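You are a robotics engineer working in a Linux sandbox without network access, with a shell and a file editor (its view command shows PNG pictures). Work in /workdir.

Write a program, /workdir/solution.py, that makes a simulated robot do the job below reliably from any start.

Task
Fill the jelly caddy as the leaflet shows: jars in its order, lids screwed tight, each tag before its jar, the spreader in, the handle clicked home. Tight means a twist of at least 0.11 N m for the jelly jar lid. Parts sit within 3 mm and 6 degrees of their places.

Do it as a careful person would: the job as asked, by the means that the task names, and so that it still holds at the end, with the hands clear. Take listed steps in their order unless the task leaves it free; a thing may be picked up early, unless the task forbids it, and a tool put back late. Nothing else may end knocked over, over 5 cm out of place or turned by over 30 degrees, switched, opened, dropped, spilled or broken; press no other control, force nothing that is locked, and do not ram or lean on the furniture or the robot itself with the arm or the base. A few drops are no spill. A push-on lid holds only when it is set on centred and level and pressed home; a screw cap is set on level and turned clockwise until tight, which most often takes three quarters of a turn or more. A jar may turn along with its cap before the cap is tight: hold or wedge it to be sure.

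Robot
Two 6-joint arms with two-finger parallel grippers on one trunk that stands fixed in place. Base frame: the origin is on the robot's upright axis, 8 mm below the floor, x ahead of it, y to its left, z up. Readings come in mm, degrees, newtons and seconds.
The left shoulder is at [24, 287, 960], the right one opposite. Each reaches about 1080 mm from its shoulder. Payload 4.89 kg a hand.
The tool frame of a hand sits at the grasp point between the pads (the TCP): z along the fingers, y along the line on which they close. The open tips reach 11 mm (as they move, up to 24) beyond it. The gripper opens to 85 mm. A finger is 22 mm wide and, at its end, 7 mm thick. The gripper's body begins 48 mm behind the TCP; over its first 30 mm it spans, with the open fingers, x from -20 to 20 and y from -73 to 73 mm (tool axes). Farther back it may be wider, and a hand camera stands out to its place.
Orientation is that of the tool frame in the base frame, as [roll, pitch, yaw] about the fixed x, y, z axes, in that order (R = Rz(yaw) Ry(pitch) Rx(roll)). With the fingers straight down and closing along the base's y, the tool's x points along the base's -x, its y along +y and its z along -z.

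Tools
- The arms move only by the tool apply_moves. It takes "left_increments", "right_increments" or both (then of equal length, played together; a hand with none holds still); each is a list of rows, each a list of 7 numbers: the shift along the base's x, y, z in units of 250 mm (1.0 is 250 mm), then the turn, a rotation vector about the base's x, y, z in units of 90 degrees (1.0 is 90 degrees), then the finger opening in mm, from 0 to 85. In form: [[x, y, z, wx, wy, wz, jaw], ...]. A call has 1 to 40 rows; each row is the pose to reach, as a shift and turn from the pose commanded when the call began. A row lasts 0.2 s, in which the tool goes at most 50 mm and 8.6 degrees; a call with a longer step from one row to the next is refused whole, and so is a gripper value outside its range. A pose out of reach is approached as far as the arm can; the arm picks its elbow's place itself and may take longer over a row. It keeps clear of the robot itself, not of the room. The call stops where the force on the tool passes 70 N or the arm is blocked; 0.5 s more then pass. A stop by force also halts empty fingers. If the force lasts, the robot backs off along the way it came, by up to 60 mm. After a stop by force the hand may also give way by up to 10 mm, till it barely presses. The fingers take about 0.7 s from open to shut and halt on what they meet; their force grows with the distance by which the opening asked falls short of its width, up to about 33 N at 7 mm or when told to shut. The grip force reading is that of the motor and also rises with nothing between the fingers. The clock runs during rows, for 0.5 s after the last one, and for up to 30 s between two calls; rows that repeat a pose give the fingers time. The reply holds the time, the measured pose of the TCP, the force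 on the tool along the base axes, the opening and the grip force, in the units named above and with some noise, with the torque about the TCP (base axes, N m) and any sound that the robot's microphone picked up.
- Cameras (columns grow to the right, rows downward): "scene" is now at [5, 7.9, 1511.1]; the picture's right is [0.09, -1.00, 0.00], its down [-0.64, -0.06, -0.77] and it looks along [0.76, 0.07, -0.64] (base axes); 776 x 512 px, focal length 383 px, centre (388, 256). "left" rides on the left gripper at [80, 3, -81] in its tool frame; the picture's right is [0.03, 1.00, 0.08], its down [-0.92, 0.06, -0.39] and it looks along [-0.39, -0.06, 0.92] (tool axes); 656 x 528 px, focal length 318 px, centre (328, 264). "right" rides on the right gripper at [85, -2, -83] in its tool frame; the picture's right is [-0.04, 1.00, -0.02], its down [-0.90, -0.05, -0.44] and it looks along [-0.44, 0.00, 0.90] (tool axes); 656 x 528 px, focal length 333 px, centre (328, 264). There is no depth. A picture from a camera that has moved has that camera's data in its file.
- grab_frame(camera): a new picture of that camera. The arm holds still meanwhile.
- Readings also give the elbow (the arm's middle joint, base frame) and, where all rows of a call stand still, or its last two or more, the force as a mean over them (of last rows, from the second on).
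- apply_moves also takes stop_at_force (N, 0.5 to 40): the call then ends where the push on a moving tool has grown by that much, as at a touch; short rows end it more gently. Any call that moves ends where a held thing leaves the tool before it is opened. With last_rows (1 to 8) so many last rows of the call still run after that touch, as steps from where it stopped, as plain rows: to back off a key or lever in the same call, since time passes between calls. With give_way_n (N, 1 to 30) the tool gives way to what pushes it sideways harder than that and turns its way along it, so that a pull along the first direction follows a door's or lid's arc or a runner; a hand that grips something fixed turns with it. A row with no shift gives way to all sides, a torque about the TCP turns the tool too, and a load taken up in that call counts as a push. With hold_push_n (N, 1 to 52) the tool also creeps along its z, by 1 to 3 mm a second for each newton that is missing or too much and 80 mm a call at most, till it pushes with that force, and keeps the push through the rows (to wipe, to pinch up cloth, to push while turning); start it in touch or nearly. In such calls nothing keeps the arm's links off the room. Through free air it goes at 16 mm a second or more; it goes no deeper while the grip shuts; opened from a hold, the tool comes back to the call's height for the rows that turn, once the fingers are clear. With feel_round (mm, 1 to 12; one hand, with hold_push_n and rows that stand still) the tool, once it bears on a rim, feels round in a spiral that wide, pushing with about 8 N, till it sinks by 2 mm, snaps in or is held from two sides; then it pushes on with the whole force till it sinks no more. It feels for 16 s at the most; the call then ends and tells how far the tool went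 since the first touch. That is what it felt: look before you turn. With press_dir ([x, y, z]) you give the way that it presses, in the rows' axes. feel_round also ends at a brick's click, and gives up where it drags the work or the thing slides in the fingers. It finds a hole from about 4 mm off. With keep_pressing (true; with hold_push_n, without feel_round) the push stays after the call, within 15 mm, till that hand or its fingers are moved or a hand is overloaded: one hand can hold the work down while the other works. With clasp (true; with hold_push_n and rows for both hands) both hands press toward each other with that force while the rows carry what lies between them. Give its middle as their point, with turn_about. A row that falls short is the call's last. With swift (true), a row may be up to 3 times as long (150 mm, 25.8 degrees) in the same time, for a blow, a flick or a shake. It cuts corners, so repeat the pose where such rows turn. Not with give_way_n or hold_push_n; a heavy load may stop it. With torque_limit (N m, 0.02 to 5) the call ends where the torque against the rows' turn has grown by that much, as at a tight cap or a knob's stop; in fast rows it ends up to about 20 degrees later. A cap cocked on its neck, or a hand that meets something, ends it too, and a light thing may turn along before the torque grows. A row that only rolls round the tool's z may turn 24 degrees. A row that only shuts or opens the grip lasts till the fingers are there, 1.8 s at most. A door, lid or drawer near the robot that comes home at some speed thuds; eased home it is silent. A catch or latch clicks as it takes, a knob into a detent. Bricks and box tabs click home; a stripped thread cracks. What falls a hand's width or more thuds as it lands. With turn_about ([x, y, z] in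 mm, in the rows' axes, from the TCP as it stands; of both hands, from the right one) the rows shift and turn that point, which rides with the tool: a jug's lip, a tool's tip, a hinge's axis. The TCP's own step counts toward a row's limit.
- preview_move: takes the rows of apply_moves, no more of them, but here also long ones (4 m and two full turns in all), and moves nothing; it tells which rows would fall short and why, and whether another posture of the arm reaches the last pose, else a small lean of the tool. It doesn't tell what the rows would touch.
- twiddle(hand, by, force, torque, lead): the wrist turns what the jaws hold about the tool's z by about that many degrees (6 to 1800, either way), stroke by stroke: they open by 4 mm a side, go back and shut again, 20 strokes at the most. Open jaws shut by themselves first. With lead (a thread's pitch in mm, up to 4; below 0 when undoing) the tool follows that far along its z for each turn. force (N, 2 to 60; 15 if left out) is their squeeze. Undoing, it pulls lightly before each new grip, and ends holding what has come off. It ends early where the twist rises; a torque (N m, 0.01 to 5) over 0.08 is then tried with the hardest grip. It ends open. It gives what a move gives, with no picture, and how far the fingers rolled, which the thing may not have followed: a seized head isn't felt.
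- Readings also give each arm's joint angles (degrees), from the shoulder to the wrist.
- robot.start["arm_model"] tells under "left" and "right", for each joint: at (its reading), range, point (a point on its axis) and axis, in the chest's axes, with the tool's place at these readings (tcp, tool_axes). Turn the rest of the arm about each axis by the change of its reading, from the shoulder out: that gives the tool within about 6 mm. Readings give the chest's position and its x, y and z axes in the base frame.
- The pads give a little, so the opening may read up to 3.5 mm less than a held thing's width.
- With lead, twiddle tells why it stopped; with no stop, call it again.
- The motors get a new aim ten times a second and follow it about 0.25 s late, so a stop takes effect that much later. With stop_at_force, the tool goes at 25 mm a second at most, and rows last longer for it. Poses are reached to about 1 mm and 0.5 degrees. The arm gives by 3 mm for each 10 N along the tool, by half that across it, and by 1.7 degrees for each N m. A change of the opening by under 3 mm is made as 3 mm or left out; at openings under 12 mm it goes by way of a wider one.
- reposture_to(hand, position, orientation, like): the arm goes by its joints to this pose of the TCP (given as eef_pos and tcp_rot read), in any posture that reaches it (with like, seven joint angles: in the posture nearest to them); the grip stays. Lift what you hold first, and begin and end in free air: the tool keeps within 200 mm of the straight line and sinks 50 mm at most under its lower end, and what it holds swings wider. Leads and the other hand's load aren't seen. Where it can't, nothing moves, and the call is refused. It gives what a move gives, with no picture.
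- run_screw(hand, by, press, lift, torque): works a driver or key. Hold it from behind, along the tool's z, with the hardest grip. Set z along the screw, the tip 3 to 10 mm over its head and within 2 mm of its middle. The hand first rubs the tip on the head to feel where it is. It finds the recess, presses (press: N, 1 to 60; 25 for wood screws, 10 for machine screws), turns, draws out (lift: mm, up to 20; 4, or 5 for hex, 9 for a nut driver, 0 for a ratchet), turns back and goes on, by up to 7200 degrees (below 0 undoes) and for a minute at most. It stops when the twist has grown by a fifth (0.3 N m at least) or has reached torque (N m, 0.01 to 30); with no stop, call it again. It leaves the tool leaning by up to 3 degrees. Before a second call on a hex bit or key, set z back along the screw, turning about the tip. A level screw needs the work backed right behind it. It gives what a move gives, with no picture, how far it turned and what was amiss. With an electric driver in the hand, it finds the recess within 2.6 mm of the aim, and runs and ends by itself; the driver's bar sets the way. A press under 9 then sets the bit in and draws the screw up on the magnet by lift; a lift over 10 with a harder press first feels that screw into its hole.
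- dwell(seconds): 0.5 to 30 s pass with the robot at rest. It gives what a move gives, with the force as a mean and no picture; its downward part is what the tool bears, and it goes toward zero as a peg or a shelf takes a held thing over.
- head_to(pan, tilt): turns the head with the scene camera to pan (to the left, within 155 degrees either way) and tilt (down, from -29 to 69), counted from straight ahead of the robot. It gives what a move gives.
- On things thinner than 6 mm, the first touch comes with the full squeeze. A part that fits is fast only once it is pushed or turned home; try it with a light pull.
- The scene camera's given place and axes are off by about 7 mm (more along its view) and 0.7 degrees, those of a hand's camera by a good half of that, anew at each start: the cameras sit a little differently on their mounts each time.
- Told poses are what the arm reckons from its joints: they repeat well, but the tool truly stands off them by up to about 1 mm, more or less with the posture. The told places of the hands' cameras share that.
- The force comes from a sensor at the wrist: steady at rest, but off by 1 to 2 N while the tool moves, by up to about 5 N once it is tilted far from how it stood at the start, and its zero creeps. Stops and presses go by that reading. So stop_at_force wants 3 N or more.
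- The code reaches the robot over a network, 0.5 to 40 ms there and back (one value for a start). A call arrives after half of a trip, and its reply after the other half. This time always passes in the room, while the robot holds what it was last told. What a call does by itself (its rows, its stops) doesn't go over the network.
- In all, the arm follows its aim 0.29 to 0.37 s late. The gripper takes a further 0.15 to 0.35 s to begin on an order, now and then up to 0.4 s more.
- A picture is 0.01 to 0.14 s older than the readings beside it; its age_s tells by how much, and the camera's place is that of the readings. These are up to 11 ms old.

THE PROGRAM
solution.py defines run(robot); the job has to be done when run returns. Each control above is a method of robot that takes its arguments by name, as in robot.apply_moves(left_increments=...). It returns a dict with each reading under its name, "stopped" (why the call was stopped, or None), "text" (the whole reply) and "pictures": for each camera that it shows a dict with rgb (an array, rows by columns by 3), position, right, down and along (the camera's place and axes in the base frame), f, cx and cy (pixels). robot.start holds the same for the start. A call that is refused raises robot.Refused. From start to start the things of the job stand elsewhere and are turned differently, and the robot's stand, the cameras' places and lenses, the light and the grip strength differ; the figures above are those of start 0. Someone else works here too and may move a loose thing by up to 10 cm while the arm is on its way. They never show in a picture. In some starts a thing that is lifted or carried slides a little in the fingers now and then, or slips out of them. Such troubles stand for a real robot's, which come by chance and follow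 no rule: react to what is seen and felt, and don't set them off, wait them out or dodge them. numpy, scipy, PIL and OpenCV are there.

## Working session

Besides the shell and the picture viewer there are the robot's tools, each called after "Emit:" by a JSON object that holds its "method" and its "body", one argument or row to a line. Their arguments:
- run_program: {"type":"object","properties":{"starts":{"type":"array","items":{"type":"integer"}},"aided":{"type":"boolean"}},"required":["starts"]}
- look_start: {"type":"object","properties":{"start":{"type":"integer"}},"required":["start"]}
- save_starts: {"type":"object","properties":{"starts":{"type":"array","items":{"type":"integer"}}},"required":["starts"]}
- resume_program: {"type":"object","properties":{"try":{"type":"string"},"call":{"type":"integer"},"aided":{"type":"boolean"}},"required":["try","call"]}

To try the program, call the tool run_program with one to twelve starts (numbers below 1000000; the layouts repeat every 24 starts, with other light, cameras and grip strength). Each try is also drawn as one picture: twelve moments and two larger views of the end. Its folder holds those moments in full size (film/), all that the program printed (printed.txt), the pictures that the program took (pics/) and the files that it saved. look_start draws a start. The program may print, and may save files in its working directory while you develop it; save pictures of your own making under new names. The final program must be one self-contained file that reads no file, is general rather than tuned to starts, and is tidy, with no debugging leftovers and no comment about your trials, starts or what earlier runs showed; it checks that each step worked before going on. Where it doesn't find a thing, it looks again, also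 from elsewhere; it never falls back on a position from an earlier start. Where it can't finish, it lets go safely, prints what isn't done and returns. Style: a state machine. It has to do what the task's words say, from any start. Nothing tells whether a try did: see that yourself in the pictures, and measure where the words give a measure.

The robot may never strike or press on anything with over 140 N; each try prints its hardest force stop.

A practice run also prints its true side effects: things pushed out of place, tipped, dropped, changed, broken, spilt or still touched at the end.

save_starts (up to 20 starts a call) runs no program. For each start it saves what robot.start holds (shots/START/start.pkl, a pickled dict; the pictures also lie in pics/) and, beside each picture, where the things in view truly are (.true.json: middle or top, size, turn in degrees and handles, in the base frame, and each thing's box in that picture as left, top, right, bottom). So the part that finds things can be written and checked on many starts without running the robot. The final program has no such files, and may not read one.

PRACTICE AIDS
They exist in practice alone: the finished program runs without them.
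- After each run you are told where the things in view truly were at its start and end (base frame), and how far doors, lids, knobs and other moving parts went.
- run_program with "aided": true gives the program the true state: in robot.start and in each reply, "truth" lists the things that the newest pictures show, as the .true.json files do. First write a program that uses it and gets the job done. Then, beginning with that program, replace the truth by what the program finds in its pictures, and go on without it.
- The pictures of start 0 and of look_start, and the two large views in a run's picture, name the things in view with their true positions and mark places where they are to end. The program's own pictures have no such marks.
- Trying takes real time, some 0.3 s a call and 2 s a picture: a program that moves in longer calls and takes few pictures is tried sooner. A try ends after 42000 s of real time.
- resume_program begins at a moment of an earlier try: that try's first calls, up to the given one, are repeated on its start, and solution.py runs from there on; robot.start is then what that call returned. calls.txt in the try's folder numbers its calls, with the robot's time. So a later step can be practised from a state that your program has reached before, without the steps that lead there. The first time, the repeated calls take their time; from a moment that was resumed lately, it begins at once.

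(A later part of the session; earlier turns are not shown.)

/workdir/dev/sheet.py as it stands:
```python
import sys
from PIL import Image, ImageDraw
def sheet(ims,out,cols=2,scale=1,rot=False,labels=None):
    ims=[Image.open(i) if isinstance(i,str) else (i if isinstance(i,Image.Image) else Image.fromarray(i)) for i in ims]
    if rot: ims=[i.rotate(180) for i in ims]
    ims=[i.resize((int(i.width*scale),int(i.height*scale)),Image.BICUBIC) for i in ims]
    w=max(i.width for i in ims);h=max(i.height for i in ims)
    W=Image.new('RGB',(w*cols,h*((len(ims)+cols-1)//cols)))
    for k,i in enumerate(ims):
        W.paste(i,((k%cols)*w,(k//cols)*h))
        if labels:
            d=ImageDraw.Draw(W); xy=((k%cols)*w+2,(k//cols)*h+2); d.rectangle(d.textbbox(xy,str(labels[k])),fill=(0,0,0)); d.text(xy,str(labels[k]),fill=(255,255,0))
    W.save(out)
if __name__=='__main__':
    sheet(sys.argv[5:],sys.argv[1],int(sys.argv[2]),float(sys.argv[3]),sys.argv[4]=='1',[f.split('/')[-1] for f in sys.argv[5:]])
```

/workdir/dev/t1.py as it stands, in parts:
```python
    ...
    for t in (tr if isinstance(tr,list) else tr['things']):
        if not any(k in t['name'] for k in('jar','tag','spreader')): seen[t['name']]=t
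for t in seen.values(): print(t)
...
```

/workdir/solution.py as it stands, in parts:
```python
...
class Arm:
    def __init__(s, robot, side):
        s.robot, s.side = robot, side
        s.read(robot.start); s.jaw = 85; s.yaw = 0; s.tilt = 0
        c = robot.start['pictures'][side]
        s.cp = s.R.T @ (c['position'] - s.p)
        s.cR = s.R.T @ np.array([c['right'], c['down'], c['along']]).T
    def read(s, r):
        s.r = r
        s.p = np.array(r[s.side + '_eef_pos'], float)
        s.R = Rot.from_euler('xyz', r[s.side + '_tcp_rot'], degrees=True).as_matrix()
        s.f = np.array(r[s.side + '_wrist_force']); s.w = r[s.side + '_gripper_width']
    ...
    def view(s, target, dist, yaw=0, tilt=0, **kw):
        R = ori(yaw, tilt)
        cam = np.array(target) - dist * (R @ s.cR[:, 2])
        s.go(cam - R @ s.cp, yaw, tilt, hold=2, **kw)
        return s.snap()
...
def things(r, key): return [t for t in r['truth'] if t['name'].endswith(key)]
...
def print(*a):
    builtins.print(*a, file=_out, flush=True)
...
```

View /workdir/v/a.png

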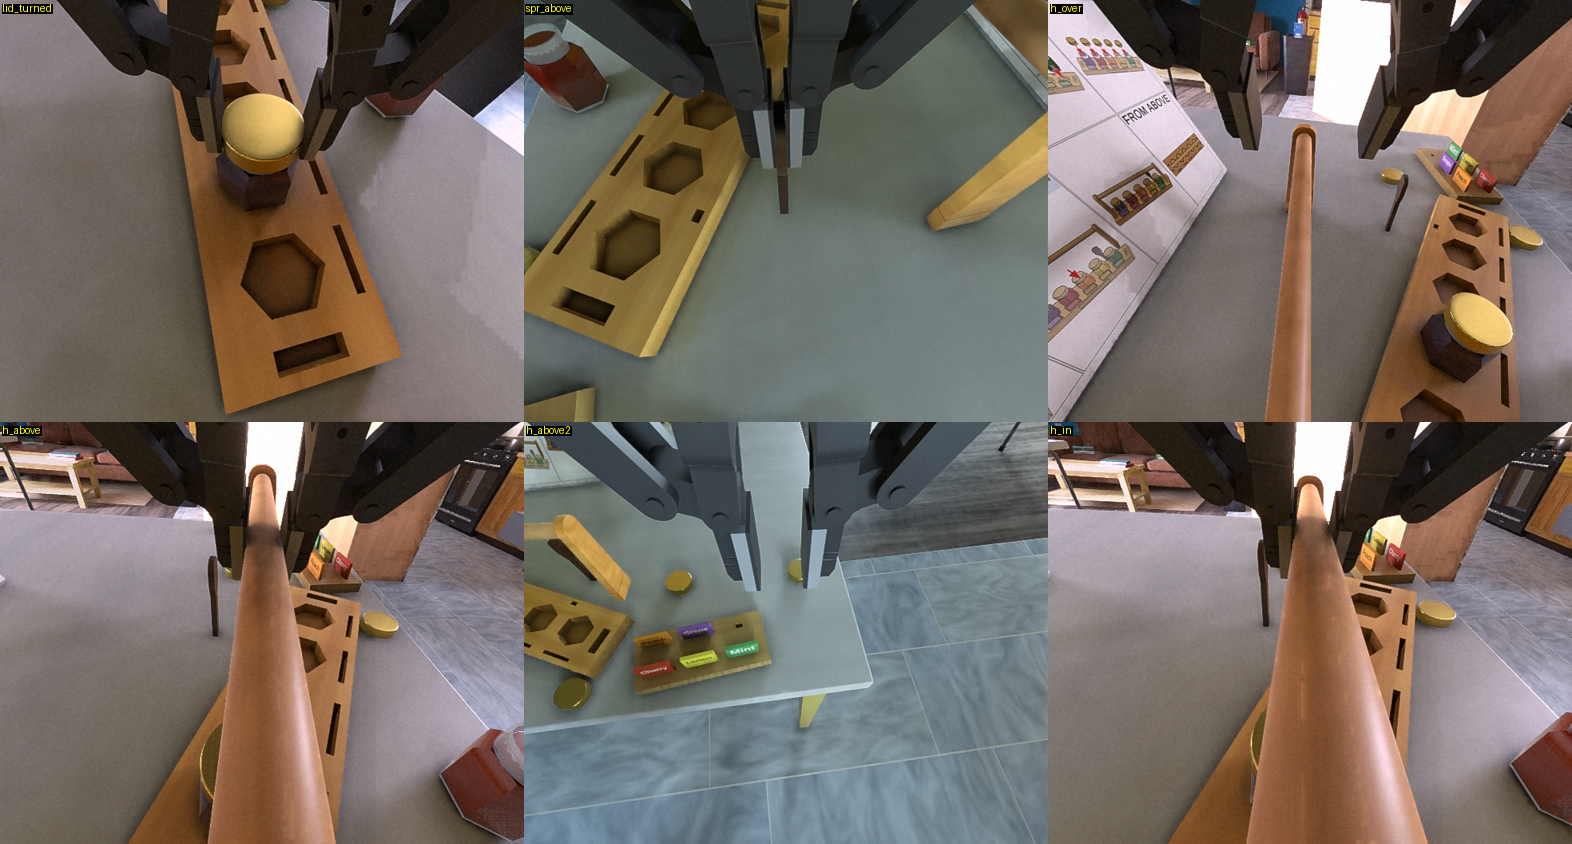

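```bash
cd /workdir; mkdir -p src
cat > src/10_geometry.py <<'E'
"""Fill the jelly caddy as its leaflet shows: tags, jars, lids, spreader, handle.

Lengths are in mm, angles in degrees and poses are 4 x 4 matrices in the base frame.
"""
from dataclasses import dataclass
from enum import Enum, auto
from functools import lru_cache
from itertools import product

import cv2
import numpy as np
from scipy.ndimage import gaussian_filter1d, maximum_filter1d
from scipy.optimize import least_squares
from scipy.spatial import ConvexHull
from scipy.spatial.transform import Rotation

UP = np.array([0.0, 0.0, 1.0])


class Trouble(Exception):
    """A step did not work."""


# ---------------------------------------------------------------- geometry

def shift(x=0.0, y=0.0, z=0.0):
    pose = np.eye(4)
    pose[:3, 3] = x, y, z
    return pose


def turn(x=0.0, y=0.0, z=0.0):
    pose = np.eye(4)
    pose[:3, :3] = cv2.Rodrigues(np.radians([x, y, z]))[0]
    return pose


def twist(step):
    return shift(*step[:3]) @ turn(*step[3:6])


def untwist(pose):
    return np.r_[pose[:3, 3], Rotation.from_matrix(pose[:3, :3]).as_rotvec(degrees=True)]


def inverse(pose):
    return np.linalg.inv(pose)


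def carry(pose, points):
    return np.asarray(points, float) @ pose[:3, :3].T + pose[:3, 3]


def unit(vectors):
    return vectors / np.maximum(np.linalg.norm(vectors, axis=-1, keepdims=True), 1e-9)


def yaw_of(pose):
    return float(np.degrees(np.arctan2(pose[1, 0], pose[0, 0])))


def lean_of(pose):
    return float(np.degrees(np.arccos(np.clip(pose[2, 2], -1, 1))))


def apart(a, b):
    """The distance and the angle between two poses."""
    step = untwist(inverse(a) @ b)
    return np.linalg.norm(step[:3]), np.linalg.norm(step[3:])


def rectangle(half_x, half_y, x=0.0, y=0.0):
    return np.array([[-1, -1], [1, -1], [1, 1], [-1, 1]]) * [half_x, half_y] + [x, y]


def polygon(radius, corners, x=0.0, y=0.0):
    angles = (np.arange(corners) + 0.5) * 2 * np.pi / corners
    return radius * np.c_[np.cos(angles), np.sin(angles)] + [x, y]


def at_height(outline, z):
    return np.c_[outline, np.full(len(outline), z)]


def spaced(a, b, gap):
    """Points along a line, about a gap apart and short of its ends."""
    count = max(1, round(np.linalg.norm(b - a) / gap))
    return a + (b - a) * ((np.arange(count) + 0.5) / count)[:, None]


class Solid:
    """A convex body, given by its corners."""

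    def __init__(self, corners):
        self.corners = np.asarray(corners, float)
        self.hull = ConvexHull(self.corners)
        self.planes = np.unique(self.hull.equations.round(5) + 0.0, axis=0)

    def heights(self, points):
        return points @ self.planes[:, :3].T + self.planes[:, 3]

    def distance(self, points):
        return self.heights(points).max(axis=1)

    def hides(self, points, eye, grow):
        """Which of the points the body, grown a little, hides from the eye."""
        near, far = self.heights(points) - grow, self.heights(eye) - grow
        cut = near / np.where(near == far, 1e-9, near - far)
        enters = np.where(near > far, cut, 0).max(axis=1)
        leaves = np.where(near < far, cut, 1).min(axis=1)
        return enters < leaves

    def edges(self):
        """Each edge's two ends and the normals of the faces that meet in it."""
        hull = self.hull
        for face, neighbours in enumerate(hull.neighbors):
            for k, other in enumerate(neighbours):
                first, second = hull.equations[[face, other], :3]
                if other > face and first @ second < 0.99999:
                    yield *self.corners[np.delete(hull.simplices[face], k)], first, second

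    def skin(self, gap):
        """Points all over the surface, about a gap apart."""
        points = []
        for a, b, c in self.corners[self.hull.simplices]:
            count = int(np.linalg.norm([a - b, b - c, c - a], axis=1).max() / gap) + 2
            u, v = np.mgrid[0:1:count * 1j, 0:1:count * 1j].reshape(2, -1, 1)
            points.append((a + u * (b - a) + v * (c - a))[(u + v)[:, 0] < 1.001])
        points = np.concatenate([self.corners, *points])
        return points[np.unique(np.round(points / gap), axis=0, return_index=True)[1]]


def prism(outline, low, high, axes="xyz"):
    """An outline drawn out from low to high; axes names its two axes and then the third."""
    corners = np.r_[at_height(outline, low), at_height(outline, high)]
    return Solid(corners[:, [axes.index(axis) for axis in "xyz"]])


def box(xs, ys, zs):
    return Solid(list(product(xs, ys, zs)))
E
cat > src/20_parts.py <<'E'


# ---------------------------------------------------------------- the parts of the kit
# Sizes are nominal; the kit's own scale is measured on the caddy. Each part's origin is
# the middle of its foot.

FLAVOURS = ("grape", "cherry", "peach", "lemon", "mint")  # by rising hue, from violet on
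PITCH = 65.0
CADDY_HALF, CADDY_TOP, CADDY_FLOOR = (186.5, 47.9), 21.0, 8.0
POCKET_Y, SLOT_Y, MORTISE_X, SPREADER_HOLE = 2.9, -38.2, 173.0, (97.5, 40.2)
HOLDER_HALF, HOLDER_TOP, HOLDER_FLOOR = (86.0, 43.5), 16.0, 6.0
HOLDER_SLOTS = [(x, y) for y in (-21.7, 21.7) for x in (-57.2, 0.0, 57.2)]
TAG_LENGTH, TAG_THICKNESS, TAG_TOP = 42.0, 4.9, 34.5
JAR_FLATS, JAR_CORNERS, JAR_SHOULDER, JAR_TOP = 44.0, 50.8, 46.0, 61.2
NECK_RADIUS, JELLY_RADIUS, JELLY_TOP = 18.5, 16.3, 57.0
LID_RADIUS, LID_TOP = 20.8, 11.5
SPREADER_THICKNESS, SPREADER_TOP = 5.6, 88.0
BAR_RADIUS, BAR_HEIGHT, HANDLE_TOP = 8.5, 116.0, 129.5


class Shape:
    """Convex solids, with the edges that a camera can see of them.

    marks are (outline, height, dark) on upward faces; dark ones are holes.
    Plain solids take up room but show no edge of their own.
    """

    def __init__(self, solids, marks=(), plain=(), gap=2.5):
        self.solids = [*solids, *plain]
        self.opaque = list(solids)
        lines = [(*edge, edge[2] @ edge[3] < 0.7, 0) for s in solids for edge in s.edges()]
        for outline, height, dark in marks:
            ring = at_height(outline, height)
            lines += [(a, b, UP, UP, 1, dark) for a, b in zip(ring, np.roll(ring, -1, axis=0))]
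        rows = np.array([[*point, *unit(b - a), *first, *second, sharp, dark]
                         for a, b, first, second, sharp, dark in lines
                         for point in spaced(a, b, gap)])
        self.points, self.tangents, self.first, self.second = np.split(rows[:, :12], 4, axis=1)
        self.sharp, self.dark = rows[:, 12] > 0, rows[:, 13] > 0
        self.corners = np.concatenate([solid.corners for solid in self.solids])
        self.middle = (self.corners.min(axis=0) + self.corners.max(axis=0)) / 2
        self.radius = np.linalg.norm(self.corners - self.middle, axis=1).max()
        self.skin = np.concatenate([solid.skin(6) for solid in self.solids])

    def shown(self, eye):
        """Which edge points show from an eye that is given in the shape's own frame."""
        sight = unit(eye - self.points)
        first, second = (sight * self.first).sum(axis=1), (sight * self.second).sum(axis=1)
        shown = (first * second < 0) | (self.sharp & (first > 0) & (second > 0))
        for solid in self.opaque:
            shown[shown] = ~solid.hides(self.points[shown], eye, -0.05)
        return shown


def caddy_shape():
    holes = [polygon(26.0, 6, PITCH * k, POCKET_Y) for k in range(-2, 3)]
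    holes += [rectangle(21.3, 2.7, PITCH * k, SLOT_Y) for k in range(-2, 3)]
    holes += [rectangle(6.0, 19.4, side * MORTISE_X) for side in (-1, 1)]
    holes += [rectangle(5.0, 3.1, *SPREADER_HOLE)]
    return Shape([], [(hole, CADDY_TOP, 1) for hole in holes],
                 [prism(rectangle(*CADDY_HALF), 0, CADDY_TOP)], gap=4)


def holder_shape():
    return Shape([prism(rectangle(*HOLDER_HALF), 0, HOLDER_TOP)], gap=4)


def tag_shape():
    return Shape([prism(rectangle(TAG_LENGTH / 2, TAG_THICKNESS / 2), 0, TAG_TOP)], gap=1.6)


def jar_shape():
    return Shape([prism(polygon(JAR_CORNERS / 2, 6), 0, JAR_SHOULDER)],
                 [(polygon(JELLY_RADIUS, 72), JELLY_TOP, 0)],
                 [prism(polygon(NECK_RADIUS, 16), JAR_SHOULDER, JAR_TOP)])


def lid_shape():
    return Shape([prism(polygon(LID_RADIUS, 60), 0, LID_TOP)])


def mirrored(half):
    return np.r_[half, np.array(half)[::-1] * [-1, 1]]


def spreader_shape():
    half = SPREADER_THICKNESS / 2
    blade = mirrored([(4.7, 50), (10.5, 60), (11.5, 80), (9.5, 86), (5, SPREADER_TOP)])
    return Shape([prism(rectangle(4.7, half), 0, 50), prism(blade, -half, half, "xzy")], gap=1.8)


def handle_shape():
    post = mirrored([(19, 0), (19, 14), (13.5, BAR_HEIGHT), (11.7, 122.8), (6.8, 127.7),
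                     (0.1, HANDLE_TOP)])
    solids = [prism(post, x - 5.5, x + 5.5, "yzx") for x in (-MORTISE_X, MORTISE_X)]
    bar = prism(polygon(BAR_RADIUS, 24, 0, BAR_HEIGHT), 5.5 - MORTISE_X, MORTISE_X - 5.5, "yzx")
    return Shape([*solids, bar], gap=4)


SHAPES = {"caddy": caddy_shape(), "holder": holder_shape(), "tag": tag_shape(),
          "jar": jar_shape(), "lid": lid_shape(), "spreader": spreader_shape(),
          "handle": handle_shape()}


@dataclass(eq=False)
class Thing:
    kind: str
    pose: np.ndarray
    scale: float = 1.0
    flavour: str = ""

    def __str__(self):
        return f"the {self.flavour} {self.kind}".replace("  ", " ")

    @property
    def shape(self):
        return SHAPES[self.kind]

    @property
    def middle(self):
        return self.outward(self.shape.middle)

    def outward(self, points):
        return carry(self.pose, np.asarray(points) * self.scale)

    def inward(self, points):
        return (points - self.pose[:3, 3]) @ self.pose[:3, :3] / self.scale

    def frame(self, x=0.0, y=0.0, z=0.0):
        """The pose of a spot on the thing, given in nominal sizes."""
        return self.pose @ shift(*(np.array([x, y, z]) * self.scale))

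    def at(self, pose):
        return Thing(self.kind, pose, self.scale, self.flavour)


# ---------------------------------------------------------------- the hand's own shape

def tip_length(opening):
    """How far the finger tips reach beyond the TCP."""
    return 10.8 + 0.945 * (np.sqrt(57.15 ** 2 - (opening / 2 - 4.9) ** 2) - 43.0)


@lru_cache(maxsize=None)
def finger_solids(opening):
    half, tip = opening / 2, tip_length(opening)
    elbow = -64 - 0.3 * opening
    solids = [prism(mirrored([(24, -48), (43, -82), (38, -100)]), -19, 19, "yzx")]
    for side in (-1, 1):
        link = np.array([(half + 2, tip - 41), (half + 31, tip - 44), (half + 34, tip - 50),
                         (70, elbow), (66, elbow - 8), (8, -84)]) * [side, 1]
        solids += [box((-11, 11), (side * half, side * (half + 7)), (tip - 8, tip)),
                   box((-11, 11), (side * half, side * (half + 13.5)), (tip - 43, tip - 6)),
                   prism(link, -18, 18, "yzx")]
    return solids


WRIST_SOLIDS = [prism(polygon(43, 8), -300, -96), box((30, 103), (-19, 19), (-128, -80)),
                box((-56, -30), (-19, 19), (-124, -84))]
E
cat > src/30_vision.py <<'E'


# ---------------------------------------------------------------- pictures

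OPPONENT = np.array([[0.35, 0.35, 0.35], [0.71, -0.71, 0.0], [0.41, 0.41, -0.82]], np.float32)


class View:
    """One picture with its camera. mount corrects the told camera pose and may be shared."""

    def __init__(self, picture, mount, tool=None, opening=85.0):
        self.rgb = cv2.GaussianBlur(picture["rgb"].astype(np.float32), (0, 0), 0.6)
        self.told = np.eye(4)
        axes = np.array([picture["right"], picture["down"], picture["along"]]).T
        self.told[:3, :3] = Rotation.from_matrix(axes).as_matrix()
        self.told[:3, 3] = picture["position"]
        self.focal = picture["f"]
        self.centre = np.array([picture["cx"], picture["cy"]]) - 0.5
        self.size = np.array(self.rgb.shape[1::-1])
        self.mount, self.tool = mount, tool
        self.fingers = [] if tool is None else finger_solids(round(opening))

    @property
    def pose(self):
        return self.told @ self.mount

    @property
    def eye(self):
        return self.pose[:3, 3]

    def project(self, points, pose=None):
        pose = self.pose if pose is None else pose
        local = (points - pose[:3, 3]) @ pose[:3, :3]
        return self.centre + self.focal * local[..., :2] / np.maximum(local[..., 2:], 5.0)

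    def inside(self, pixels, border=3):
        return ((pixels > border) & (pixels < self.size - 1 - border)).all(axis=-1)

    def sees(self, points, others=(), grow=1.0):
        """Which points lie in the picture, hidden neither by the fingers nor by other things."""
        seen, eye = self.inside(self.project(points)), self.eye
        if self.fingers:
            back = inverse(self.tool)
            local, local_eye = carry(back, points), carry(back, eye)
            for solid in self.fingers:
                seen[seen] = ~solid.hides(local[seen], local_eye, grow)
        sight = unit(points - eye)
        for other in others:
            passing = np.linalg.norm(np.cross(sight, other.middle - eye), axis=1)
            near = seen & (passing < 1.1 * other.shape.radius + 3)
            for solid in other.shape.solids if near.any() else ():
                seen[near] &= ~solid.hides(other.inward(points[near]), other.inward(eye), grow)
        return seen

    def colours(self, points):
        return sample(self.rgb, self.project(points))


def sample(image, pixels):
    """The image's values at an array of pixel positions."""
    flat = pixels.reshape(-1, 2).astype(np.float32)
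    padded = np.resize(flat, (len(flat) // 1024 + 1, 1024, 2))
    values = cv2.remap(image, padded, None, cv2.INTER_LINEAR, borderMode=cv2.BORDER_REPLICATE)
    channels = image.shape[2:]
    return values.reshape(-1, *channels)[:len(flat)].reshape(*pixels.shape[:-1], *channels)


class Trace:
    """The contrast across a thing's edges in one view, to a reach (pixels) on either side."""

    STEP = 0.5

    def __init__(self, thing, view, reach, others=(), grow=1.0):
        shape = thing.shape
        chosen = shape.shown(thing.inward(view.eye))
        chosen[chosen] = view.sees(thing.outward(shape.points[chosen]), others, grow)
        self.view, self.local = view, shape.points[chosen]
        self.points = thing.outward(self.local)
        self.pixels = view.project(self.points)
        along = view.project(thing.outward(self.local + 0.1 * shape.tangents[chosen])) - self.pixels
        depth = (self.points - view.eye) @ view.pose[:3, 2]
        self.weight = np.minimum(np.linalg.norm(along, axis=1) * depth / (0.07 * view.focal), 1)
        along = unit(along)
        self.across = along[:, ::-1] * [-1, 1]
        count = int(reach / self.STEP)
        self.offsets = np.arange(-count, count + 1) * self.STEP
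        wide = np.arange(-count - 2, count + 3)[:, None] * self.STEP
        lines = self.pixels[:, None] + wide * self.across[:, None]
        colour = sum(sample(view.rgb, lines + k * along[:, None]) for k in (-1.3, 0, 1.3)) / 3
        change = (colour[:, 4:] - colour[:, :-4]) @ OPPONENT.T
        change[shape.dark[chosen, None] & (change[..., 0] < 0)] = 0
        light = gaussian_filter1d(colour.max(axis=2), 12, axis=1, mode="nearest")[:, 2:-2]
        self.contrast = np.linalg.norm(change, axis=2) / (light + 25)

    def slopes(self, frame):
        """Pixels that each point moves across its edge for a unit of each twist in a frame."""
        local = carry(inverse(frame), self.points)
        moved = [self.view.project(carry(frame @ twist(step), local)) for step in np.eye(6) * 0.01]
        return ((np.array(moved) - self.pixels) * self.across).sum(axis=2).T * 100

    def peaks(self, spread):
        """The offset of the likeliest edge at each point, and how clear it is (0 to 1)."""
        before, here, after = self.contrast[:, :-2], self.contrast[:, 1:-1], self.contrast[:, 2:]
        nearness = np.exp(-0.5 * (self.offsets[1:-1] / spread) ** 2)
        merit = np.sqrt(here) * nearness * ((here >= before) & (here > after))
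        best = np.arange(len(here)), merit.argmax(axis=1)
        bend = np.minimum(before[best] - 2 * here[best] + after[best], -1e-9)
        fine = np.clip(0.5 * (before[best] - after[best]) / bend, -0.5, 0.5) * self.STEP
        return self.offsets[1:-1][best[1]] + fine, clarity(here[best]) * (merit[best] > 0)


def clarity(contrast):
    return contrast ** 2 / (contrast ** 2 + 0.06 ** 2)


def best_step(traces, frame, scope):
    """Search the twists within a scope for the one that lays most edges on contrast."""
    slopes = np.concatenate([trace.slopes(frame) for trace in traces]) / Trace.STEP
    merit = np.concatenate([trace.weight[:, None] * trace.contrast / (trace.contrast + 0.12)
                            for trace in traces])
    thin = len(merit) // 500 + 1
    slopes, merit = slopes[::thin], np.pad(merit[::thin], ((0, 0), (1, 1)))
    rows, last = np.arange(len(merit)), merit.shape[1] - 1
    dice = np.random.default_rng(0)
    steps = np.r_[np.zeros((1, 6)), dice.uniform(-1, 1, (3000, 6))]
    width = 0.8 * len(steps) ** (-1 / np.count_nonzero(scope))
    span = np.sqrt(((slopes * scope) ** 2).sum(axis=1).mean())
    for _ in range(7):
        slack = 0.5 * width * span
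        soft = gaussian_filter1d(maximum_filter1d(merit, int(slack) * 2 + 1), max(slack / 2, 0.5))
        columns = np.clip(np.rint((steps * scope) @ slopes.T + last / 2), 0, last).astype(int)
        scores = soft[rows, columns].mean(axis=1) * (1 - 0.02 * (steps ** 2).sum(axis=1))
        elite = steps[np.argsort(-scores)[:25]]
        steps = np.r_[elite, np.repeat(elite, 40, axis=0) + dice.normal(0, width, (1000, 6))]
        steps, width = np.clip(steps, -1, 1) * (scope > 0), width * 0.62
    return elite[0] * scope


def fit(thing, views, scope, others=(), frame=None, grow=1.0):
    """Lay a thing's edges on the pictures, and tell what share of them is borne out.

    scope bounds the shifts and turns, in a frame that is upright at the thing unless given.
    """
    scope = np.array(scope, float)
    frame = shift(*thing.middle) if frame is None else frame
    others = [other for other in others if other is not thing]
    nearest = min(np.linalg.norm(view.eye - thing.middle) for view in views)
    travel = np.linalg.norm(scope[:3]) + np.radians(scope[3:].max()) * thing.shape.radius
    reach = np.clip(travel * views[0].focal / nearest, 4, 70)
    traces = [Trace(thing, view, reach, others, grow) for view in views]
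    if sum(len(trace.points) for trace in traces) < 15:
        return 0.0
    step, start = best_step(traces, frame, scope), inverse(frame) @ thing.pose
    stiffness = np.diag(1 / np.maximum(scope, 1e-3) ** 2)
    for spread in (2.0, 1.4, 1.0, 1.0):
        thing.pose = frame @ twist(step) @ start
        traces = [Trace(thing, view, 4, others, grow) for view in views]
        slopes = np.concatenate([trace.slopes(frame @ shift(*step[:3])) for trace in traces])
        offsets, clear = np.concatenate([trace.peaks(spread) for trace in traces], axis=1)
        weight, change = np.concatenate([trace.weight for trace in traces]), np.zeros(6)
        for _ in range(6):
            trust = weight * clear / (1 + ((offsets - slopes @ change) / (0.4 * spread)) ** 2)
            change = np.linalg.solve((slopes.T * trust) @ slopes + stiffness,
                                     (slopes.T * trust) @ offsets - stiffness @ step)
        step = step + change
    thing.pose = frame @ twist(step) @ start
    borne = clear * np.exp(-0.5 * (offsets - slopes @ change) ** 2)
    return float(weight @ borne / (weight.sum() + 5))
E
cat > dev/build.py <<'E'
import glob,sys
src=''.join(open(f).read() for f in sorted(glob.glob('/workdir/src/*.py')))
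open('/workdir/dev/sol.py','w').write(src)
open('/workdir/solution.py','w').write(src+''.join('\n\n'+open(f).read() for f in sys.argv[1:]))
E
cat > dev/tools.py <<'E'
import pickle,sys,glob
sys.path.insert(0,'/workdir/dev')
from sol import *
import sol
from sheet import sheet
np.set_printoptions(precision=2,suppress=True,linewidth=170)
def tool_of(rd,side):
    T=np.eye(4); T[:3,3]=rd[side+'_eef_pos']; T[:3,:3]=Rotation.from_euler('xyz',rd[side+'_tcp_rot'],degrees=True).as_matrix(); return T
def overlay(view,things,zoom=3,size=None,centre=None,others=(),grow=1):
    im=np.clip(view.rgb,0,255).astype(np.uint8); o=np.zeros(2)
    if size:
        c=np.round(view.project(things[0].middle if centre is None else centre)); size=(size,size) if np.isscalar(size) else size
        o=c-np.array(size)//2; im=cv2.warpAffine(im,np.float32([[1,0,-o[0]],[0,1,-o[1]]]),size)
    im=cv2.resize(im,None,fx=zoom,fy=zoom,interpolation=cv2.INTER_CUBIC)
    for t in things:
        for p in Trace(t,view,2,[x for x in others if x is not t],grow).pixels:
            q=np.round((p-o+.5)*zoom-.5).astype(int)
            if 0<=q[0]<im.shape[1] and 0<=q[1]<im.shape[0]: im[q[1]:q[1]+1+(zoom>2.5),q[0]:q[0]+1+(zoom>2.5)]=(0,255,255)
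    return im[::-1,::-1].copy() if view.tool is not None else im
KIND={'jar':'jar','lid':'lid','tag':'tag','caddy':'caddy','spreader':'spreader','handle':'handle','holder':'holder'}
def from_truth(t,s):
    return Thing(KIND[t['name'].split()[-1]],shift(*t['centre'][:2],t['foot_top_z'][0])@turn(z=t['yaw']),s,t['name'].split()[0] if t['name'].split()[0] in FLAVOURS else '')
E
python3 dev/build.py; cat > dev/t4.py <<'E'
from tools import *
M={0:dict(right=[1.105,1.1,3.611,-0.202,0.07,0.188],left=[2.898,-2.208,-6.613,-0.02,0.24,-0.472]),4:dict(right=[-1.233,-2.697,8.698,-0.123,-0.111,0.107],left=[4.78,1.708,-6.592,-0.083,-0.626,-0.129])}
def mk(r,s): 
    side=r.get('side','right'); return View(r['pictures'][side],twist(M[s][side]),tool_of(r['read'],side) if 'read' in r else None,r['read'][side+'_gripper_width'] if 'read' in r else 85)
if __name__=='__main__':
    L=pickle.load(open('runs/003_start0/log.pkl','rb')); T=[from_truth(t,.983) for t in L[0]['truth']]
    H=Thing('handle',shift(958,70,733)@turn(z=-81),.983); K=Thing('holder',shift(717,-284,733)@turn(z=-79),.983)
    V=[mk(r,0) for r in L[1:]]
    print(fit(H,V[:6],[3,3,0,0,0,2]),untwist(H.pose)); R=[K]+[t for t in T if t.kind in('tag','spreader')]
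    for t in R: print(t,fit(t,V[6:],[3,3,0,0,0,2],R),untwist(t.pose))
    J=[t for t in T if t.flavour=='peach' and t.kind=='jar']; fit(J[0],V[4:5],[3,3,0,0,0,4])
    sheet([overlay(V[7],R,2.6,(340,230),K.middle+[0,0,25],R),overlay(V[3],[H],4,(220,150),H.outward([-173,0,75])),overlay(V[4],J,6,(140,100)),overlay(V[0],[H],4,(220,150),H.outward([173,0,75]))],'v/a.png',2)
E
python3 dev/t4.py
```

```text
0.5050030519595657 [956.11  70.38 733.     0.    -0.   -81.22]
the holder 0.6304682679232959 [ 719.53 -287.5   733.      0.     -0.    -79.13]
the grape tag 0.7082682246365783 [ 736.09 -279.9   739.      0.     -0.    -79.3 ]
the cherry tag 0.6909267780665255 [ 684.5  -232.82  739.      0.      0.    -79.03]
the peach tag 0.6893645186772764 [ 725.91 -224.95  739.      0.      0.    -78.83]
the lemon tag 0.8428428476541128 [ 695.11 -287.92  739.     -0.      0.    100.66]
the mint tag 0.745878754123137 [ 705.66 -342.89  739.      0.      0.    -79.19]
the spreader 0.621719132353404 [ 746.17 -334.73  739.     -0.     -0.    102.77]
```

View /workdir/v/a.png

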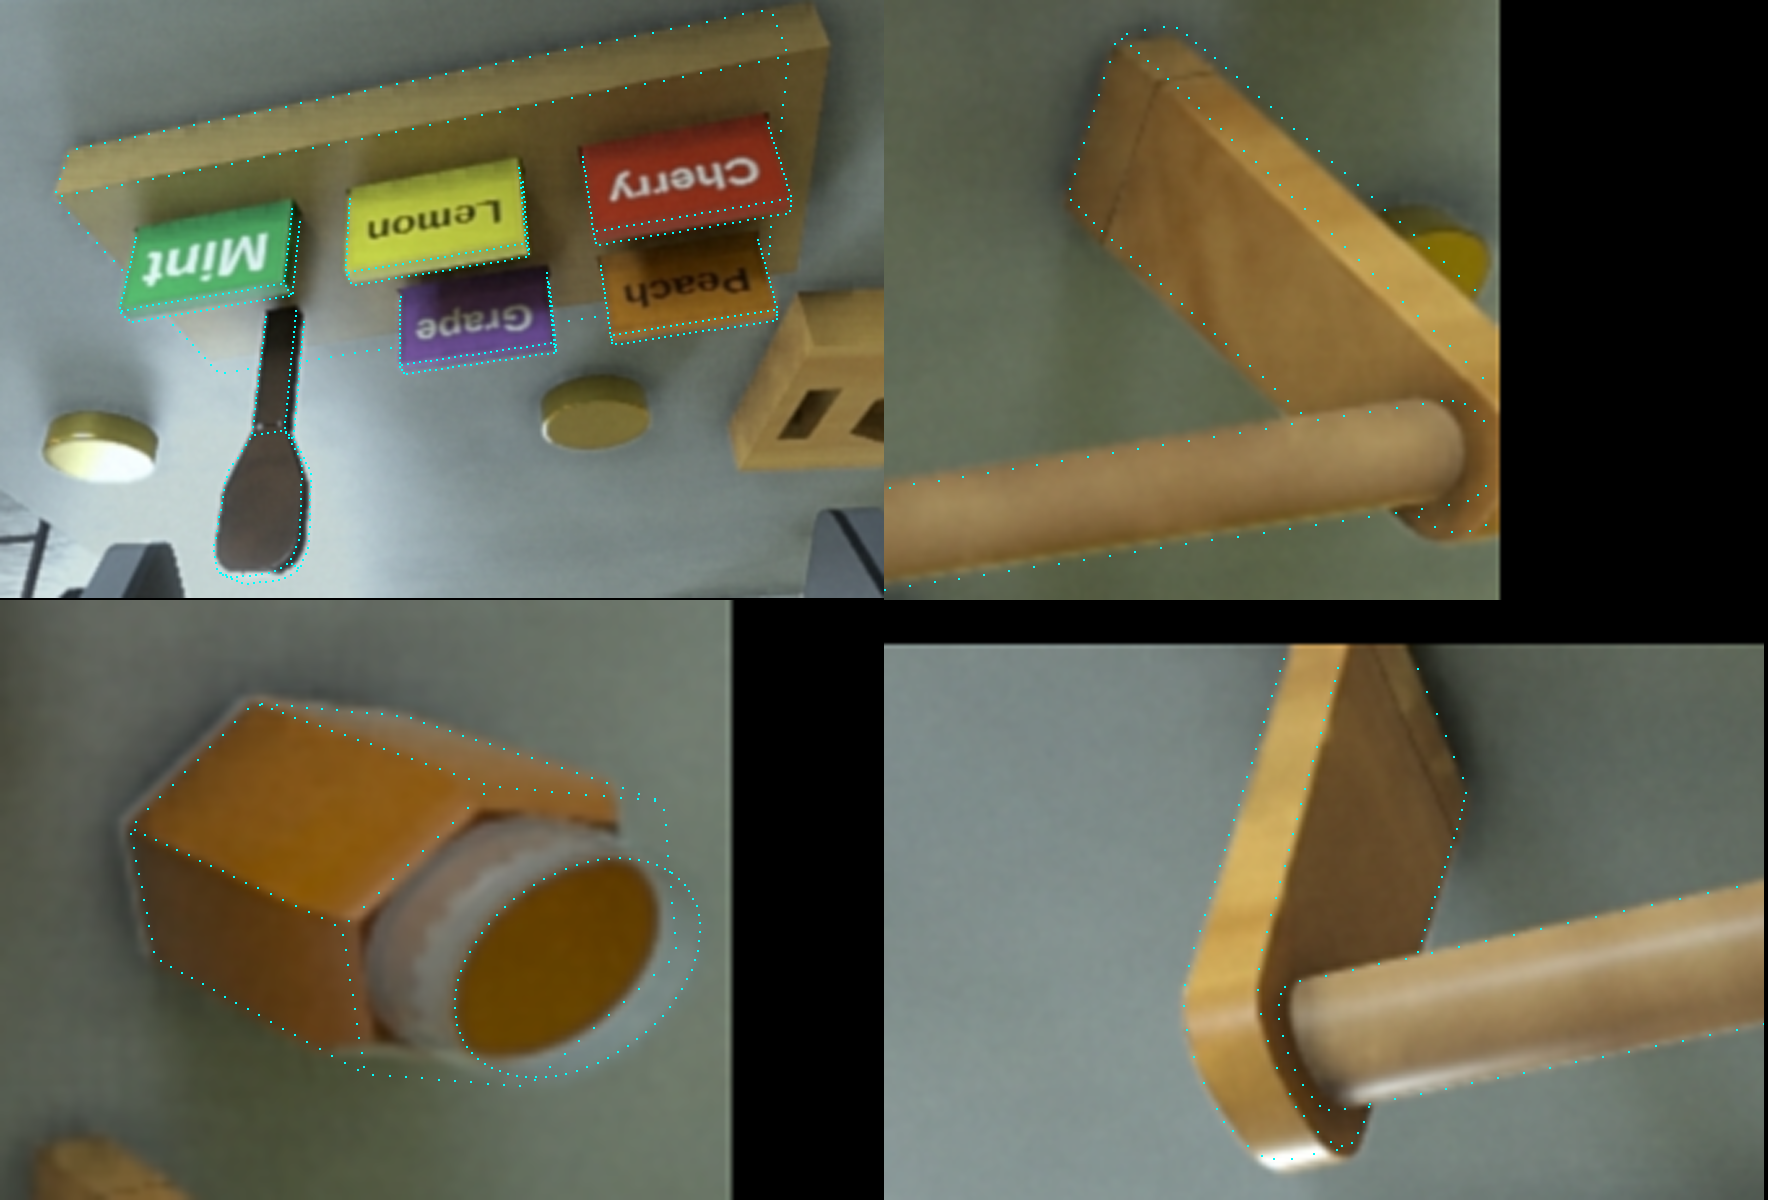

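```bash
cd /workdir; python3 - <<'E'
s=open('src/20_parts.py').read()
a=s.index('class Shape:'); b=s.index('        rows = np.array(')
s=s[:a]+'''def marking(outline, height, dark=False, facing=0):
    """Lines on a level face; with facing, only those that face toward (1) or from (-1) the eye."""
    ring = at_height(outline, height)
    lines = []
    for a, b in zip(ring, np.roll(ring, -1, axis=0)):
        normal = facing * np.cross(unit(b - a), UP) if facing else UP
        lines.append((a, b, normal, normal, True, dark))
    return lines


class Shape:
    """Convex solids and markings, with the edge points that a camera can see of them.

    Plain solids take up room but show no edge of their own.
    """

    def __init__(self, solids, markings=(), plain=(), gap=2.5):
        self.solids = [*solids, *plain]
        self.opaque = list(solids)
        lines = [(*edge, edge[2] @ edge[3] < 0.7, False) for s in solids for edge in s.edges()]
        lines += [line for group in markings for line in group]
'''+s[b:]
s=s.replace("[(hole, CADDY_TOP, 1) for hole in holes]","[marking(hole, CADDY_TOP, dark=True) for hole in holes]")
s=s.replace("""[(polygon(JELLY_RADIUS, 72), JELLY_TOP, 0)],""","""[marking(mouth, JAR_TOP, facing=1), marking(mouth, JELLY_TOP, facing=-1)],""").replace("def jar_shape():\n","def jar_shape():\n    mouth = polygon(JELLY_RADIUS, 72)\n")
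s=s.replace("""        self.opaque = list(solids)
""","").replace("""        for solid in self.opaque:
            shown[shown] = ~solid.hides(self.points[shown], eye, -0.05)
""","""        bodily = (self.first != self.second).any(axis=1)
        for solid in self.solids:
            shown[shown & bodily] = ~solid.hides(self.points[shown & bodily], eye, -0.05)
""").replace("        return shown\n","        return shown & (bodily | (sight[:, 2] > 0))\n")
open('src/20_parts.py','w').write(s)
E
python3 dev/build.py; cat > dev/t5.py <<'E'
from t4 import *
def tune(kind,make,x,cases,steps):
    def score(x):
        SHAPES[kind]=make(x); tot=0
        for t,V,O in cases:
            for v in V:
                tr=Trace(t,v,1,[o for o in O if o is not t])
                if len(tr.points)>10: c=tr.contrast[:,2]; tot+=(tr.weight*c/(c+.25)).sum()/tr.weight.sum()*min(1,len(tr.points)/100)
        return tot
    x=np.array(x,float)
    for st in steps:
        SHAPES[kind]=make(x); sup=[fit(t,V,[3,3,0,0,0,0 if kind=='lid' else 3],O) for t,V,O in cases]
        for i in range(len(x)):
            d=np.arange(-2,3)*st; s=[score(x+np.eye(len(x))[i]*k) for k in d]; x[i]+=d[np.argmax(s)]
    print(kind,x,np.round(sup,2)); SHAPES[kind]=make(x)
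C={k:[] for k in SHAPES}
for s,sc,tab in ((0,.983,732.9),(4,1.036,729.6)):
    L=pickle.load(open(f'runs/004_start{s}/log.pkl','rb')); T=[from_truth(t,sc) for t in L[1]['truth']]
    for t in T: t.pose[2,3]=tab+(6*sc if t.kind in('tag','spreader') else 0)
    V=[mk(r,s) for r in L[2:]]
    if s==0: V+=[mk(r,0) for r in pickle.load(open('runs/003_start0/log.pkl','rb'))[3:]]; T.append(Thing('handle',shift(958,70,tab)@turn(z=-81),sc))
    R=[t for t in T if t.kind in('tag','spreader')]; c=np.mean([t.pose[:2,3] for t in R],0)
    T.append(Thing('holder',shift(*c,tab)@turn(z=yaw_of(R[0].pose)),sc))
    for t in T:
        W=sorted([v for v in V if v.inside(v.project(t.middle),20)],key=lambda v:np.linalg.norm(v.eye-t.middle))[:8 if t.kind=='handle' else 4]
        C[t.kind].append((t,W,T))
tune('holder',lambda x:Shape([prism(rectangle(x[0],x[1]),0,x[2])],gap=4),[90,40,16],C['holder'],[1,.5,.25])
def jar(x):
    m=polygon(x[2],72); return Shape([prism(polygon(x[0],6),x[6],x[1])],[marking(m,x[3],facing=1),marking(m,x[4],facing=-1)],[prism(polygon(x[5],16),x[1],JAR_TOP)])
tune('jar',jar,[25.4,46,15.7,61.2,55,18.5,0],C['jar'][::2],[.8,.4,.2])
tune('lid',lambda x:Shape([prism(polygon(x[0],60),x[2],x[1])]),[20.8,11.5,0],C['lid'],[.3,.15])
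tune('tag',lambda x:Shape([prism(rectangle(x[0],x[1]),0,x[2])],gap=1.6),[21,2.45,34.5],C['tag'][::2],[.15,.1])
tune('caddy',lambda x:Shape([prism(rectangle(x[0],x[1],0,x[2]),x[3],21)],[marking(h,21,True) for h in [polygon(26.0,6,PITCH*k,POCKET_Y) for k in range(-2,3)]+[rectangle(6,x[4],k*173,x[5]) for k in(-1,1)]],gap=4),[186.5,47.9,0,0,19.4,0],C['caddy'],[.3,.1])
def spr(x): return Shape([prism(rectangle(x[0],2.8),0,x[1]),prism(mirrored([(x[0],x[1]),(x[2],x[3]),(x[4],x[5]),(x[6],x[7]),(x[8],x[9])]),-2.8,2.8,'xzy')],gap=1.8)
tune('spreader',spr,[4.7,50,10.5,60,11.5,80,9.5,86,5,88],C['spreader'],[.7,.4,.2])
def han(x):
    post=mirrored([(x[0],0),(x[1],13),(x[2],x[3]),(x[2]*.866,x[3]+(x[4]-x[3])*.5),(x[2]*.5,x[3]+(x[4]-x[3])*.866),(.1,x[4])])
    return Shape([prism(post,k*x[8]-x[5],k*x[8]+x[5],'yzx') for k in(-1,1)]+[prism(polygon(x[6],24,0,x[7]),x[5]-x[8],x[8]-x[5],'yzx')],gap=4)
tune('handle',han,[18.5,19,15,115,129.5,5.5,8.5,115,173],C['handle'],[.8,.5,.3,.15]); print(untwist(C['handle'][0][0].pose))
E
time python3 dev/t5.py
```

```text
holder [90.5 40.5 15.5] [0.83 0.75]
jar [25.4 43.2 15.5 60.6 56.  21.3  2.8] [0.74 0.65 0.68 0.61 0.6 ]
lid [20.5  11.35 -0.15] [0.72 0.76 0.65 0.8  0.63 0.7  0.69 0.75]
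tag [21.25  2.45 34.  ] [0.71 0.75 0.78 0.66 0.77]
caddy [186.3  47.8   0.    0.1  19.1  -0.1] [0.88 0.71]
spreader [ 4.7 48.6 10.4 61.9 11.1 79.9  7.7 84.9  3.2 86.4] [0.7  0.76]
handle [ 17.7   19.15  13.4  117.5  129.5    5.5    8.5  114.05 172.65] [0.8]
[957.12  69.72 732.9    0.    -0.   -81.3 ]
real	0m53.009s
user	0m58.463s
sys	0m0.567s
```

```bash
cd /workdir; python3 - <<'E'
s=open('src/20_parts.py').read()
for a,b in [("(186.5, 47.9)","(186.4, 47.8)"),("(86.0, 43.5), 16.0","(90.5, 40.5), 15.8"),("42.0, 4.9, 34.5","42.0, 4.9, 34.3"),("44.0, 50.8, 46.0, 61.2","44.0, 50.8, 43.5, 61.0"),("18.5, 16.3, 57.0","18.5, 15.5, 56.0"),("20.8, 11.5","20.6, 11.4"),("5.6, 88.0","5.6, 87.2"),("8.5, 116.0, 129.5","8.5, 114.0, 129.5"),("rectangle(6.0, 19.4,","rectangle(6.0, 19.2,"),
 ("[(4.7, 50), (10.5, 60), (11.5, 80), (9.5, 86), (5, SPREADER_TOP)]","[(4.7, 49), (10.4, 62), (11.2, 80), (8, 85.3), (3, SPREADER_TOP)]"),("half), 0, 50)","half), 0, 49)"),
 ("""[(19, 0), (19, 14), (13.5, BAR_HEIGHT), (11.7, 122.8), (6.8, 127.7),
                     (0.1, HANDLE_TOP)]""","[(18.3, 0), (19.1, 13), (13.4, 117), (11.6, 123), (6.7, 128), (1, HANDLE_TOP)]"),("6), 0, JAR_SHOULDER)","6), 1, JAR_SHOULDER)")]:
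    assert a in s,a; s=s.replace(a,b)
open('src/20_parts.py','w').write(s)
E
cat > src/50_arm.py <<'E'


# ---------------------------------------------------------------- one arm

WIDE_OPEN = 85.0
LONGEST_STRETCH, ROLL_LIMIT = 809.0, 168.0
TOOL_LENGTH, WRIST_LINK, WRIST_OFFSET = 242.1, 100.0, 134.0


class Arm:
    """An arm with its gripper and camera."""

    def __init__(self, robot, side):
        self.robot, self.side = robot, side
        self.sign = 1 if side == "left" else -1
        start = robot.start
        self.base = np.add(start["chest position"], start["arm_model"][side]["point"][0])
        self.mount = np.eye(4)
        self.note(start)
        self.aim, self.jaw = self.pose, min(self.opening, WIDE_OPEN)
        self.camera = inverse(self.pose) @ View(start["pictures"][side], self.mount).told

    def note(self, reply):
        self.reply = reply
        self.pose = shift(*reply[f"{self.side}_eef_pos"])
        self.pose[:3, :3] = Rotation.from_euler("xyz", reply[f"{self.side}_tcp_rot"],
                                                degrees=True).as_matrix()
        self.opening = reply[f"{self.side}_gripper_width"]
        self.force = np.array(reply[f"{self.side}_wrist_force"])
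        self.torque = np.array(reply[f"{self.side}_torque"])

    def posture(self, pose):
        """For a tool pose: the span from shoulder to wrist, the last joint's angle, and the
        sine of the wrist's bend."""
        along = pose[:3, 2]
        wrist = pose[:3, 3] - TOOL_LENGTH * along - self.base
        radius = max(np.hypot(wrist[0], wrist[1]), WRIST_OFFSET)
        swing = np.arctan2(wrist[1], wrist[0]) + self.sign * np.arcsin(WRIST_OFFSET / radius)
        cos, sin = np.cos(swing), np.sin(swing)
        link = np.array([-along[2] * cos, -along[2] * sin, along[0] * cos + along[1] * sin])
        bend = max(np.linalg.norm(link), 1e-6)
        inner = wrist - WRIST_LINK * link / bend
        roll = np.degrees(np.arctan2(link @ pose[:3, 1], -link @ pose[:3, 0]))
        return np.hypot(inner[0] * cos + inner[1] * sin, inner[2]), roll, bend

    def reaches(self, pose, spare=0.0):
        stretch, roll, bend = self.posture(pose)
        return (260 < stretch < LONGEST_STRETCH - spare and abs(roll) < ROLL_LIMIT - spare
                and bend > 0.4)

    def rolled(self, pose, roll):
        """The pose turned about the tool's axis so that the last joint stands at roll."""
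        return pose @ turn(z=roll - self.posture(pose)[1])

    def drawn_in(self, pose, spare=0.0):
        """The pose, moved level toward the shoulder as far as the reach demands."""
        inward = unit((self.base - pose[:3, 3]) * [1, 1, 0])
        for _ in range(8):
            excess = self.posture(pose)[0] - LONGEST_STRETCH + spare
            if excess < 0:
                break
            pose = shift(*(inward * (excess + 0.5))) @ pose
        return pose

    def pointing(self, position, yaw=0.0, tilt=0.0):
        """A tool pose with the fingers down, or tilted toward the heading yaw."""
        return shift(*position) @ turn(z=yaw) @ turn(y=180 - tilt)

    def line(self, start, goal, step):
        """Poses from start to goal, with the wrist turning the way that its joint allows."""
        first, last = self.posture(start)[1], self.posture(goal)[1]
        axis = np.cross(start[:3, 2], goal[:3, 2])
        swing = np.degrees(np.arctan2(np.linalg.norm(axis), start[:3, 2] @ goal[:3, 2]))
        way = goal[:3, 3] - start[:3, 3]
        length = np.linalg.norm(way)
        turning = np.hypot(abs(last - first) + length / 7, swing)
        count = int(max(length / step, turning / 7.5)) + 1
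        poses = []
        for part in np.arange(1, count + 1) / count:
            pose = turn(*(unit(axis) * swing * part)) @ start
            pose[:3, 3] = start[:3, 3] + way * part
            poses.append(self.rolled(self.drawn_in(pose), first + (last - first) * part))
        return poses

    def play(self, poses, **options):
        """Send poses as rows; tells why the move was stopped, if it was."""
        for first in range(0, len(poses), 40):
            batch, rows = poses[first:first + 40], []
            for pose in batch:
                rotation = Rotation.from_matrix(pose[:3, :3] @ self.aim[:3, :3].T)
                row = np.r_[(pose - self.aim)[:3, 3] / 250, rotation.as_rotvec(degrees=True) / 90,
                            self.jaw]
                rows.append(row.tolist())
            self.note(self.robot.apply_moves(**{f"{self.side}_increments": rows}, **options))
            self.aim = batch[-1]
            error = untwist(inverse(self.aim) @ self.pose)
            if self.reply["stopped"] or "hold_push_n" in options:
                self.aim = self.pose
            elif np.linalg.norm(self.force) < 4.5:
                self.aim = self.aim @ twist(error * (1.0 if np.abs(error).max() > 1.6 else 0.3))
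            if self.reply["stopped"]:
                return self.reply["stopped"]
        return None

    def move(self, goal, step=35.0, **options):
        return self.play([*self.line(self.aim, goal, step), self.drawn_in(goal)], **options)

    def grip(self, opening):
        self.jaw = opening
        self.play([self.aim])

    def look(self):
        picture = self.robot.grab_frame(camera=self.side)["pictures"][self.side]
        return View(picture, self.mount, self.pose, self.opening)
E
cat > dev/spy.py <<'E'
import pickle as _pk, builtins as _bi, time as _tm
_out = open('out.txt', 'w')
np.set_printoptions(precision=2, suppress=True, linewidth=200)
def log(*a): _bi.print(*a, file=_out, flush=True)
class Spy:
    def __init__(s, robot):
        s.robot, s.start, s.n, s.last, s.pics, s.tag = robot, robot.start, 0, robot.start, [], ''
        s.Refused = robot.Refused; s.truth = robot.start.get('truth')
        s.f = open('pics.pkl', 'wb'); _pk.dump(s.slim(robot.start), s.f)
    def slim(s, r):
        r = dict(r); r['pictures'] = {c: {k: v for k, v in p.items() if k != 'rgb'} for c, p in r['pictures'].items()}; return r
    def __getattr__(s, name):
        def call(**kw):
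            s.n += 1
            r = getattr(s.robot, name)(**kw)
            if name == 'grab_frame':
                s.truth = r.get('truth')
                q = s.slim(r); q.update(side=kw['camera'], n=s.n, tag=s.tag, read={k: v for k, v in s.last.items() if k not in ('truth', 'pictures', 'text')})
                _pk.dump(q, s.f); s.f.flush()
            elif 'time' in r: s.last = r
            return r
        return call
E
cat > dev/exp.py <<'E'
def run(robot):
    robot = Spy(robot)
    arms = [Arm(robot, 'right'), Arm(robot, 'left')]
    for a in arms: a.move(a.pointing([430, 700 * a.sign, 1080]))
    robot.tag = 'scene'; robot.grab_frame(camera='scene')
    cad = [t for t in robot.truth if t['name'] == 'jelly caddy'][0]; c = np.array([*cad['centre'][:2], cad['foot_top_z'][1]])
    for a in arms:
        robot.tag = 'survey'
        for x, y in ((560, 470), (820, 470), (800, 170), (540, 150)):
            a.move(a.pointing([x, y * a.sign, 1000])); a.look()
        robot.tag = 'cal'
        over = a.drawn_in(a.pointing(c + [0, 50 * a.sign, 165]), 5)
        for roll in (-125, 0, 125): a.move(a.rolled(over, roll)); a.look()
        a.move(a.pointing(c + [-40, 170 * a.sign, 170], -75 * a.sign, 28)); a.look()
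        a.move(a.pointing(c + [-130, 0, 150], 0, 30)); a.look()
        a.move(a.pointing(c + [-60, 60 * a.sign, 160], 0, -20)); a.look()
        robot.tag = 'leaflet'
        a.move(a.pointing([900, 80 * a.sign, 1010], -10 * a.sign, 35)); a.look()
        a.move(a.pointing([430, 700 * a.sign, 1080]))
E
cat >> dev/tools.py <<'E'
from PIL import Image
def load(d):
    """records of a run made under Spy, with rgb from its pics folder"""
    d=d if d.startswith('/') else '/workdir/runs/'+d
    f=open(d+'/pics.pkl','rb'); start=pickle.load(f); R=[]
    try:
        while True: R.append(pickle.load(f))
    except EOFError: pass
    files=[p for p in sorted(glob.glob(d+'/pics/*.png'),key=lambda p:int(p.split('/')[-1].split('_')[0]))]
    for r,p in zip(R,files[-len(R):]): 
        assert p.endswith(r['side']+'.png'); r['file']=p
    return start,R
def view_of(r,mounts):
    s=r['side']; p=dict(r['pictures'][s],rgb=np.array(Image.open(r['file']).convert('RGB')))
    v=View(p,mounts[s]) if s=='scene' else View(p,mounts[s],tool_of(r['read'],s),r['read'][s+'_gripper_width'])
    v.rec=r; return v
E
python3 dev/build.py dev/spy.py dev/exp.py
```

```text
(no output)
```

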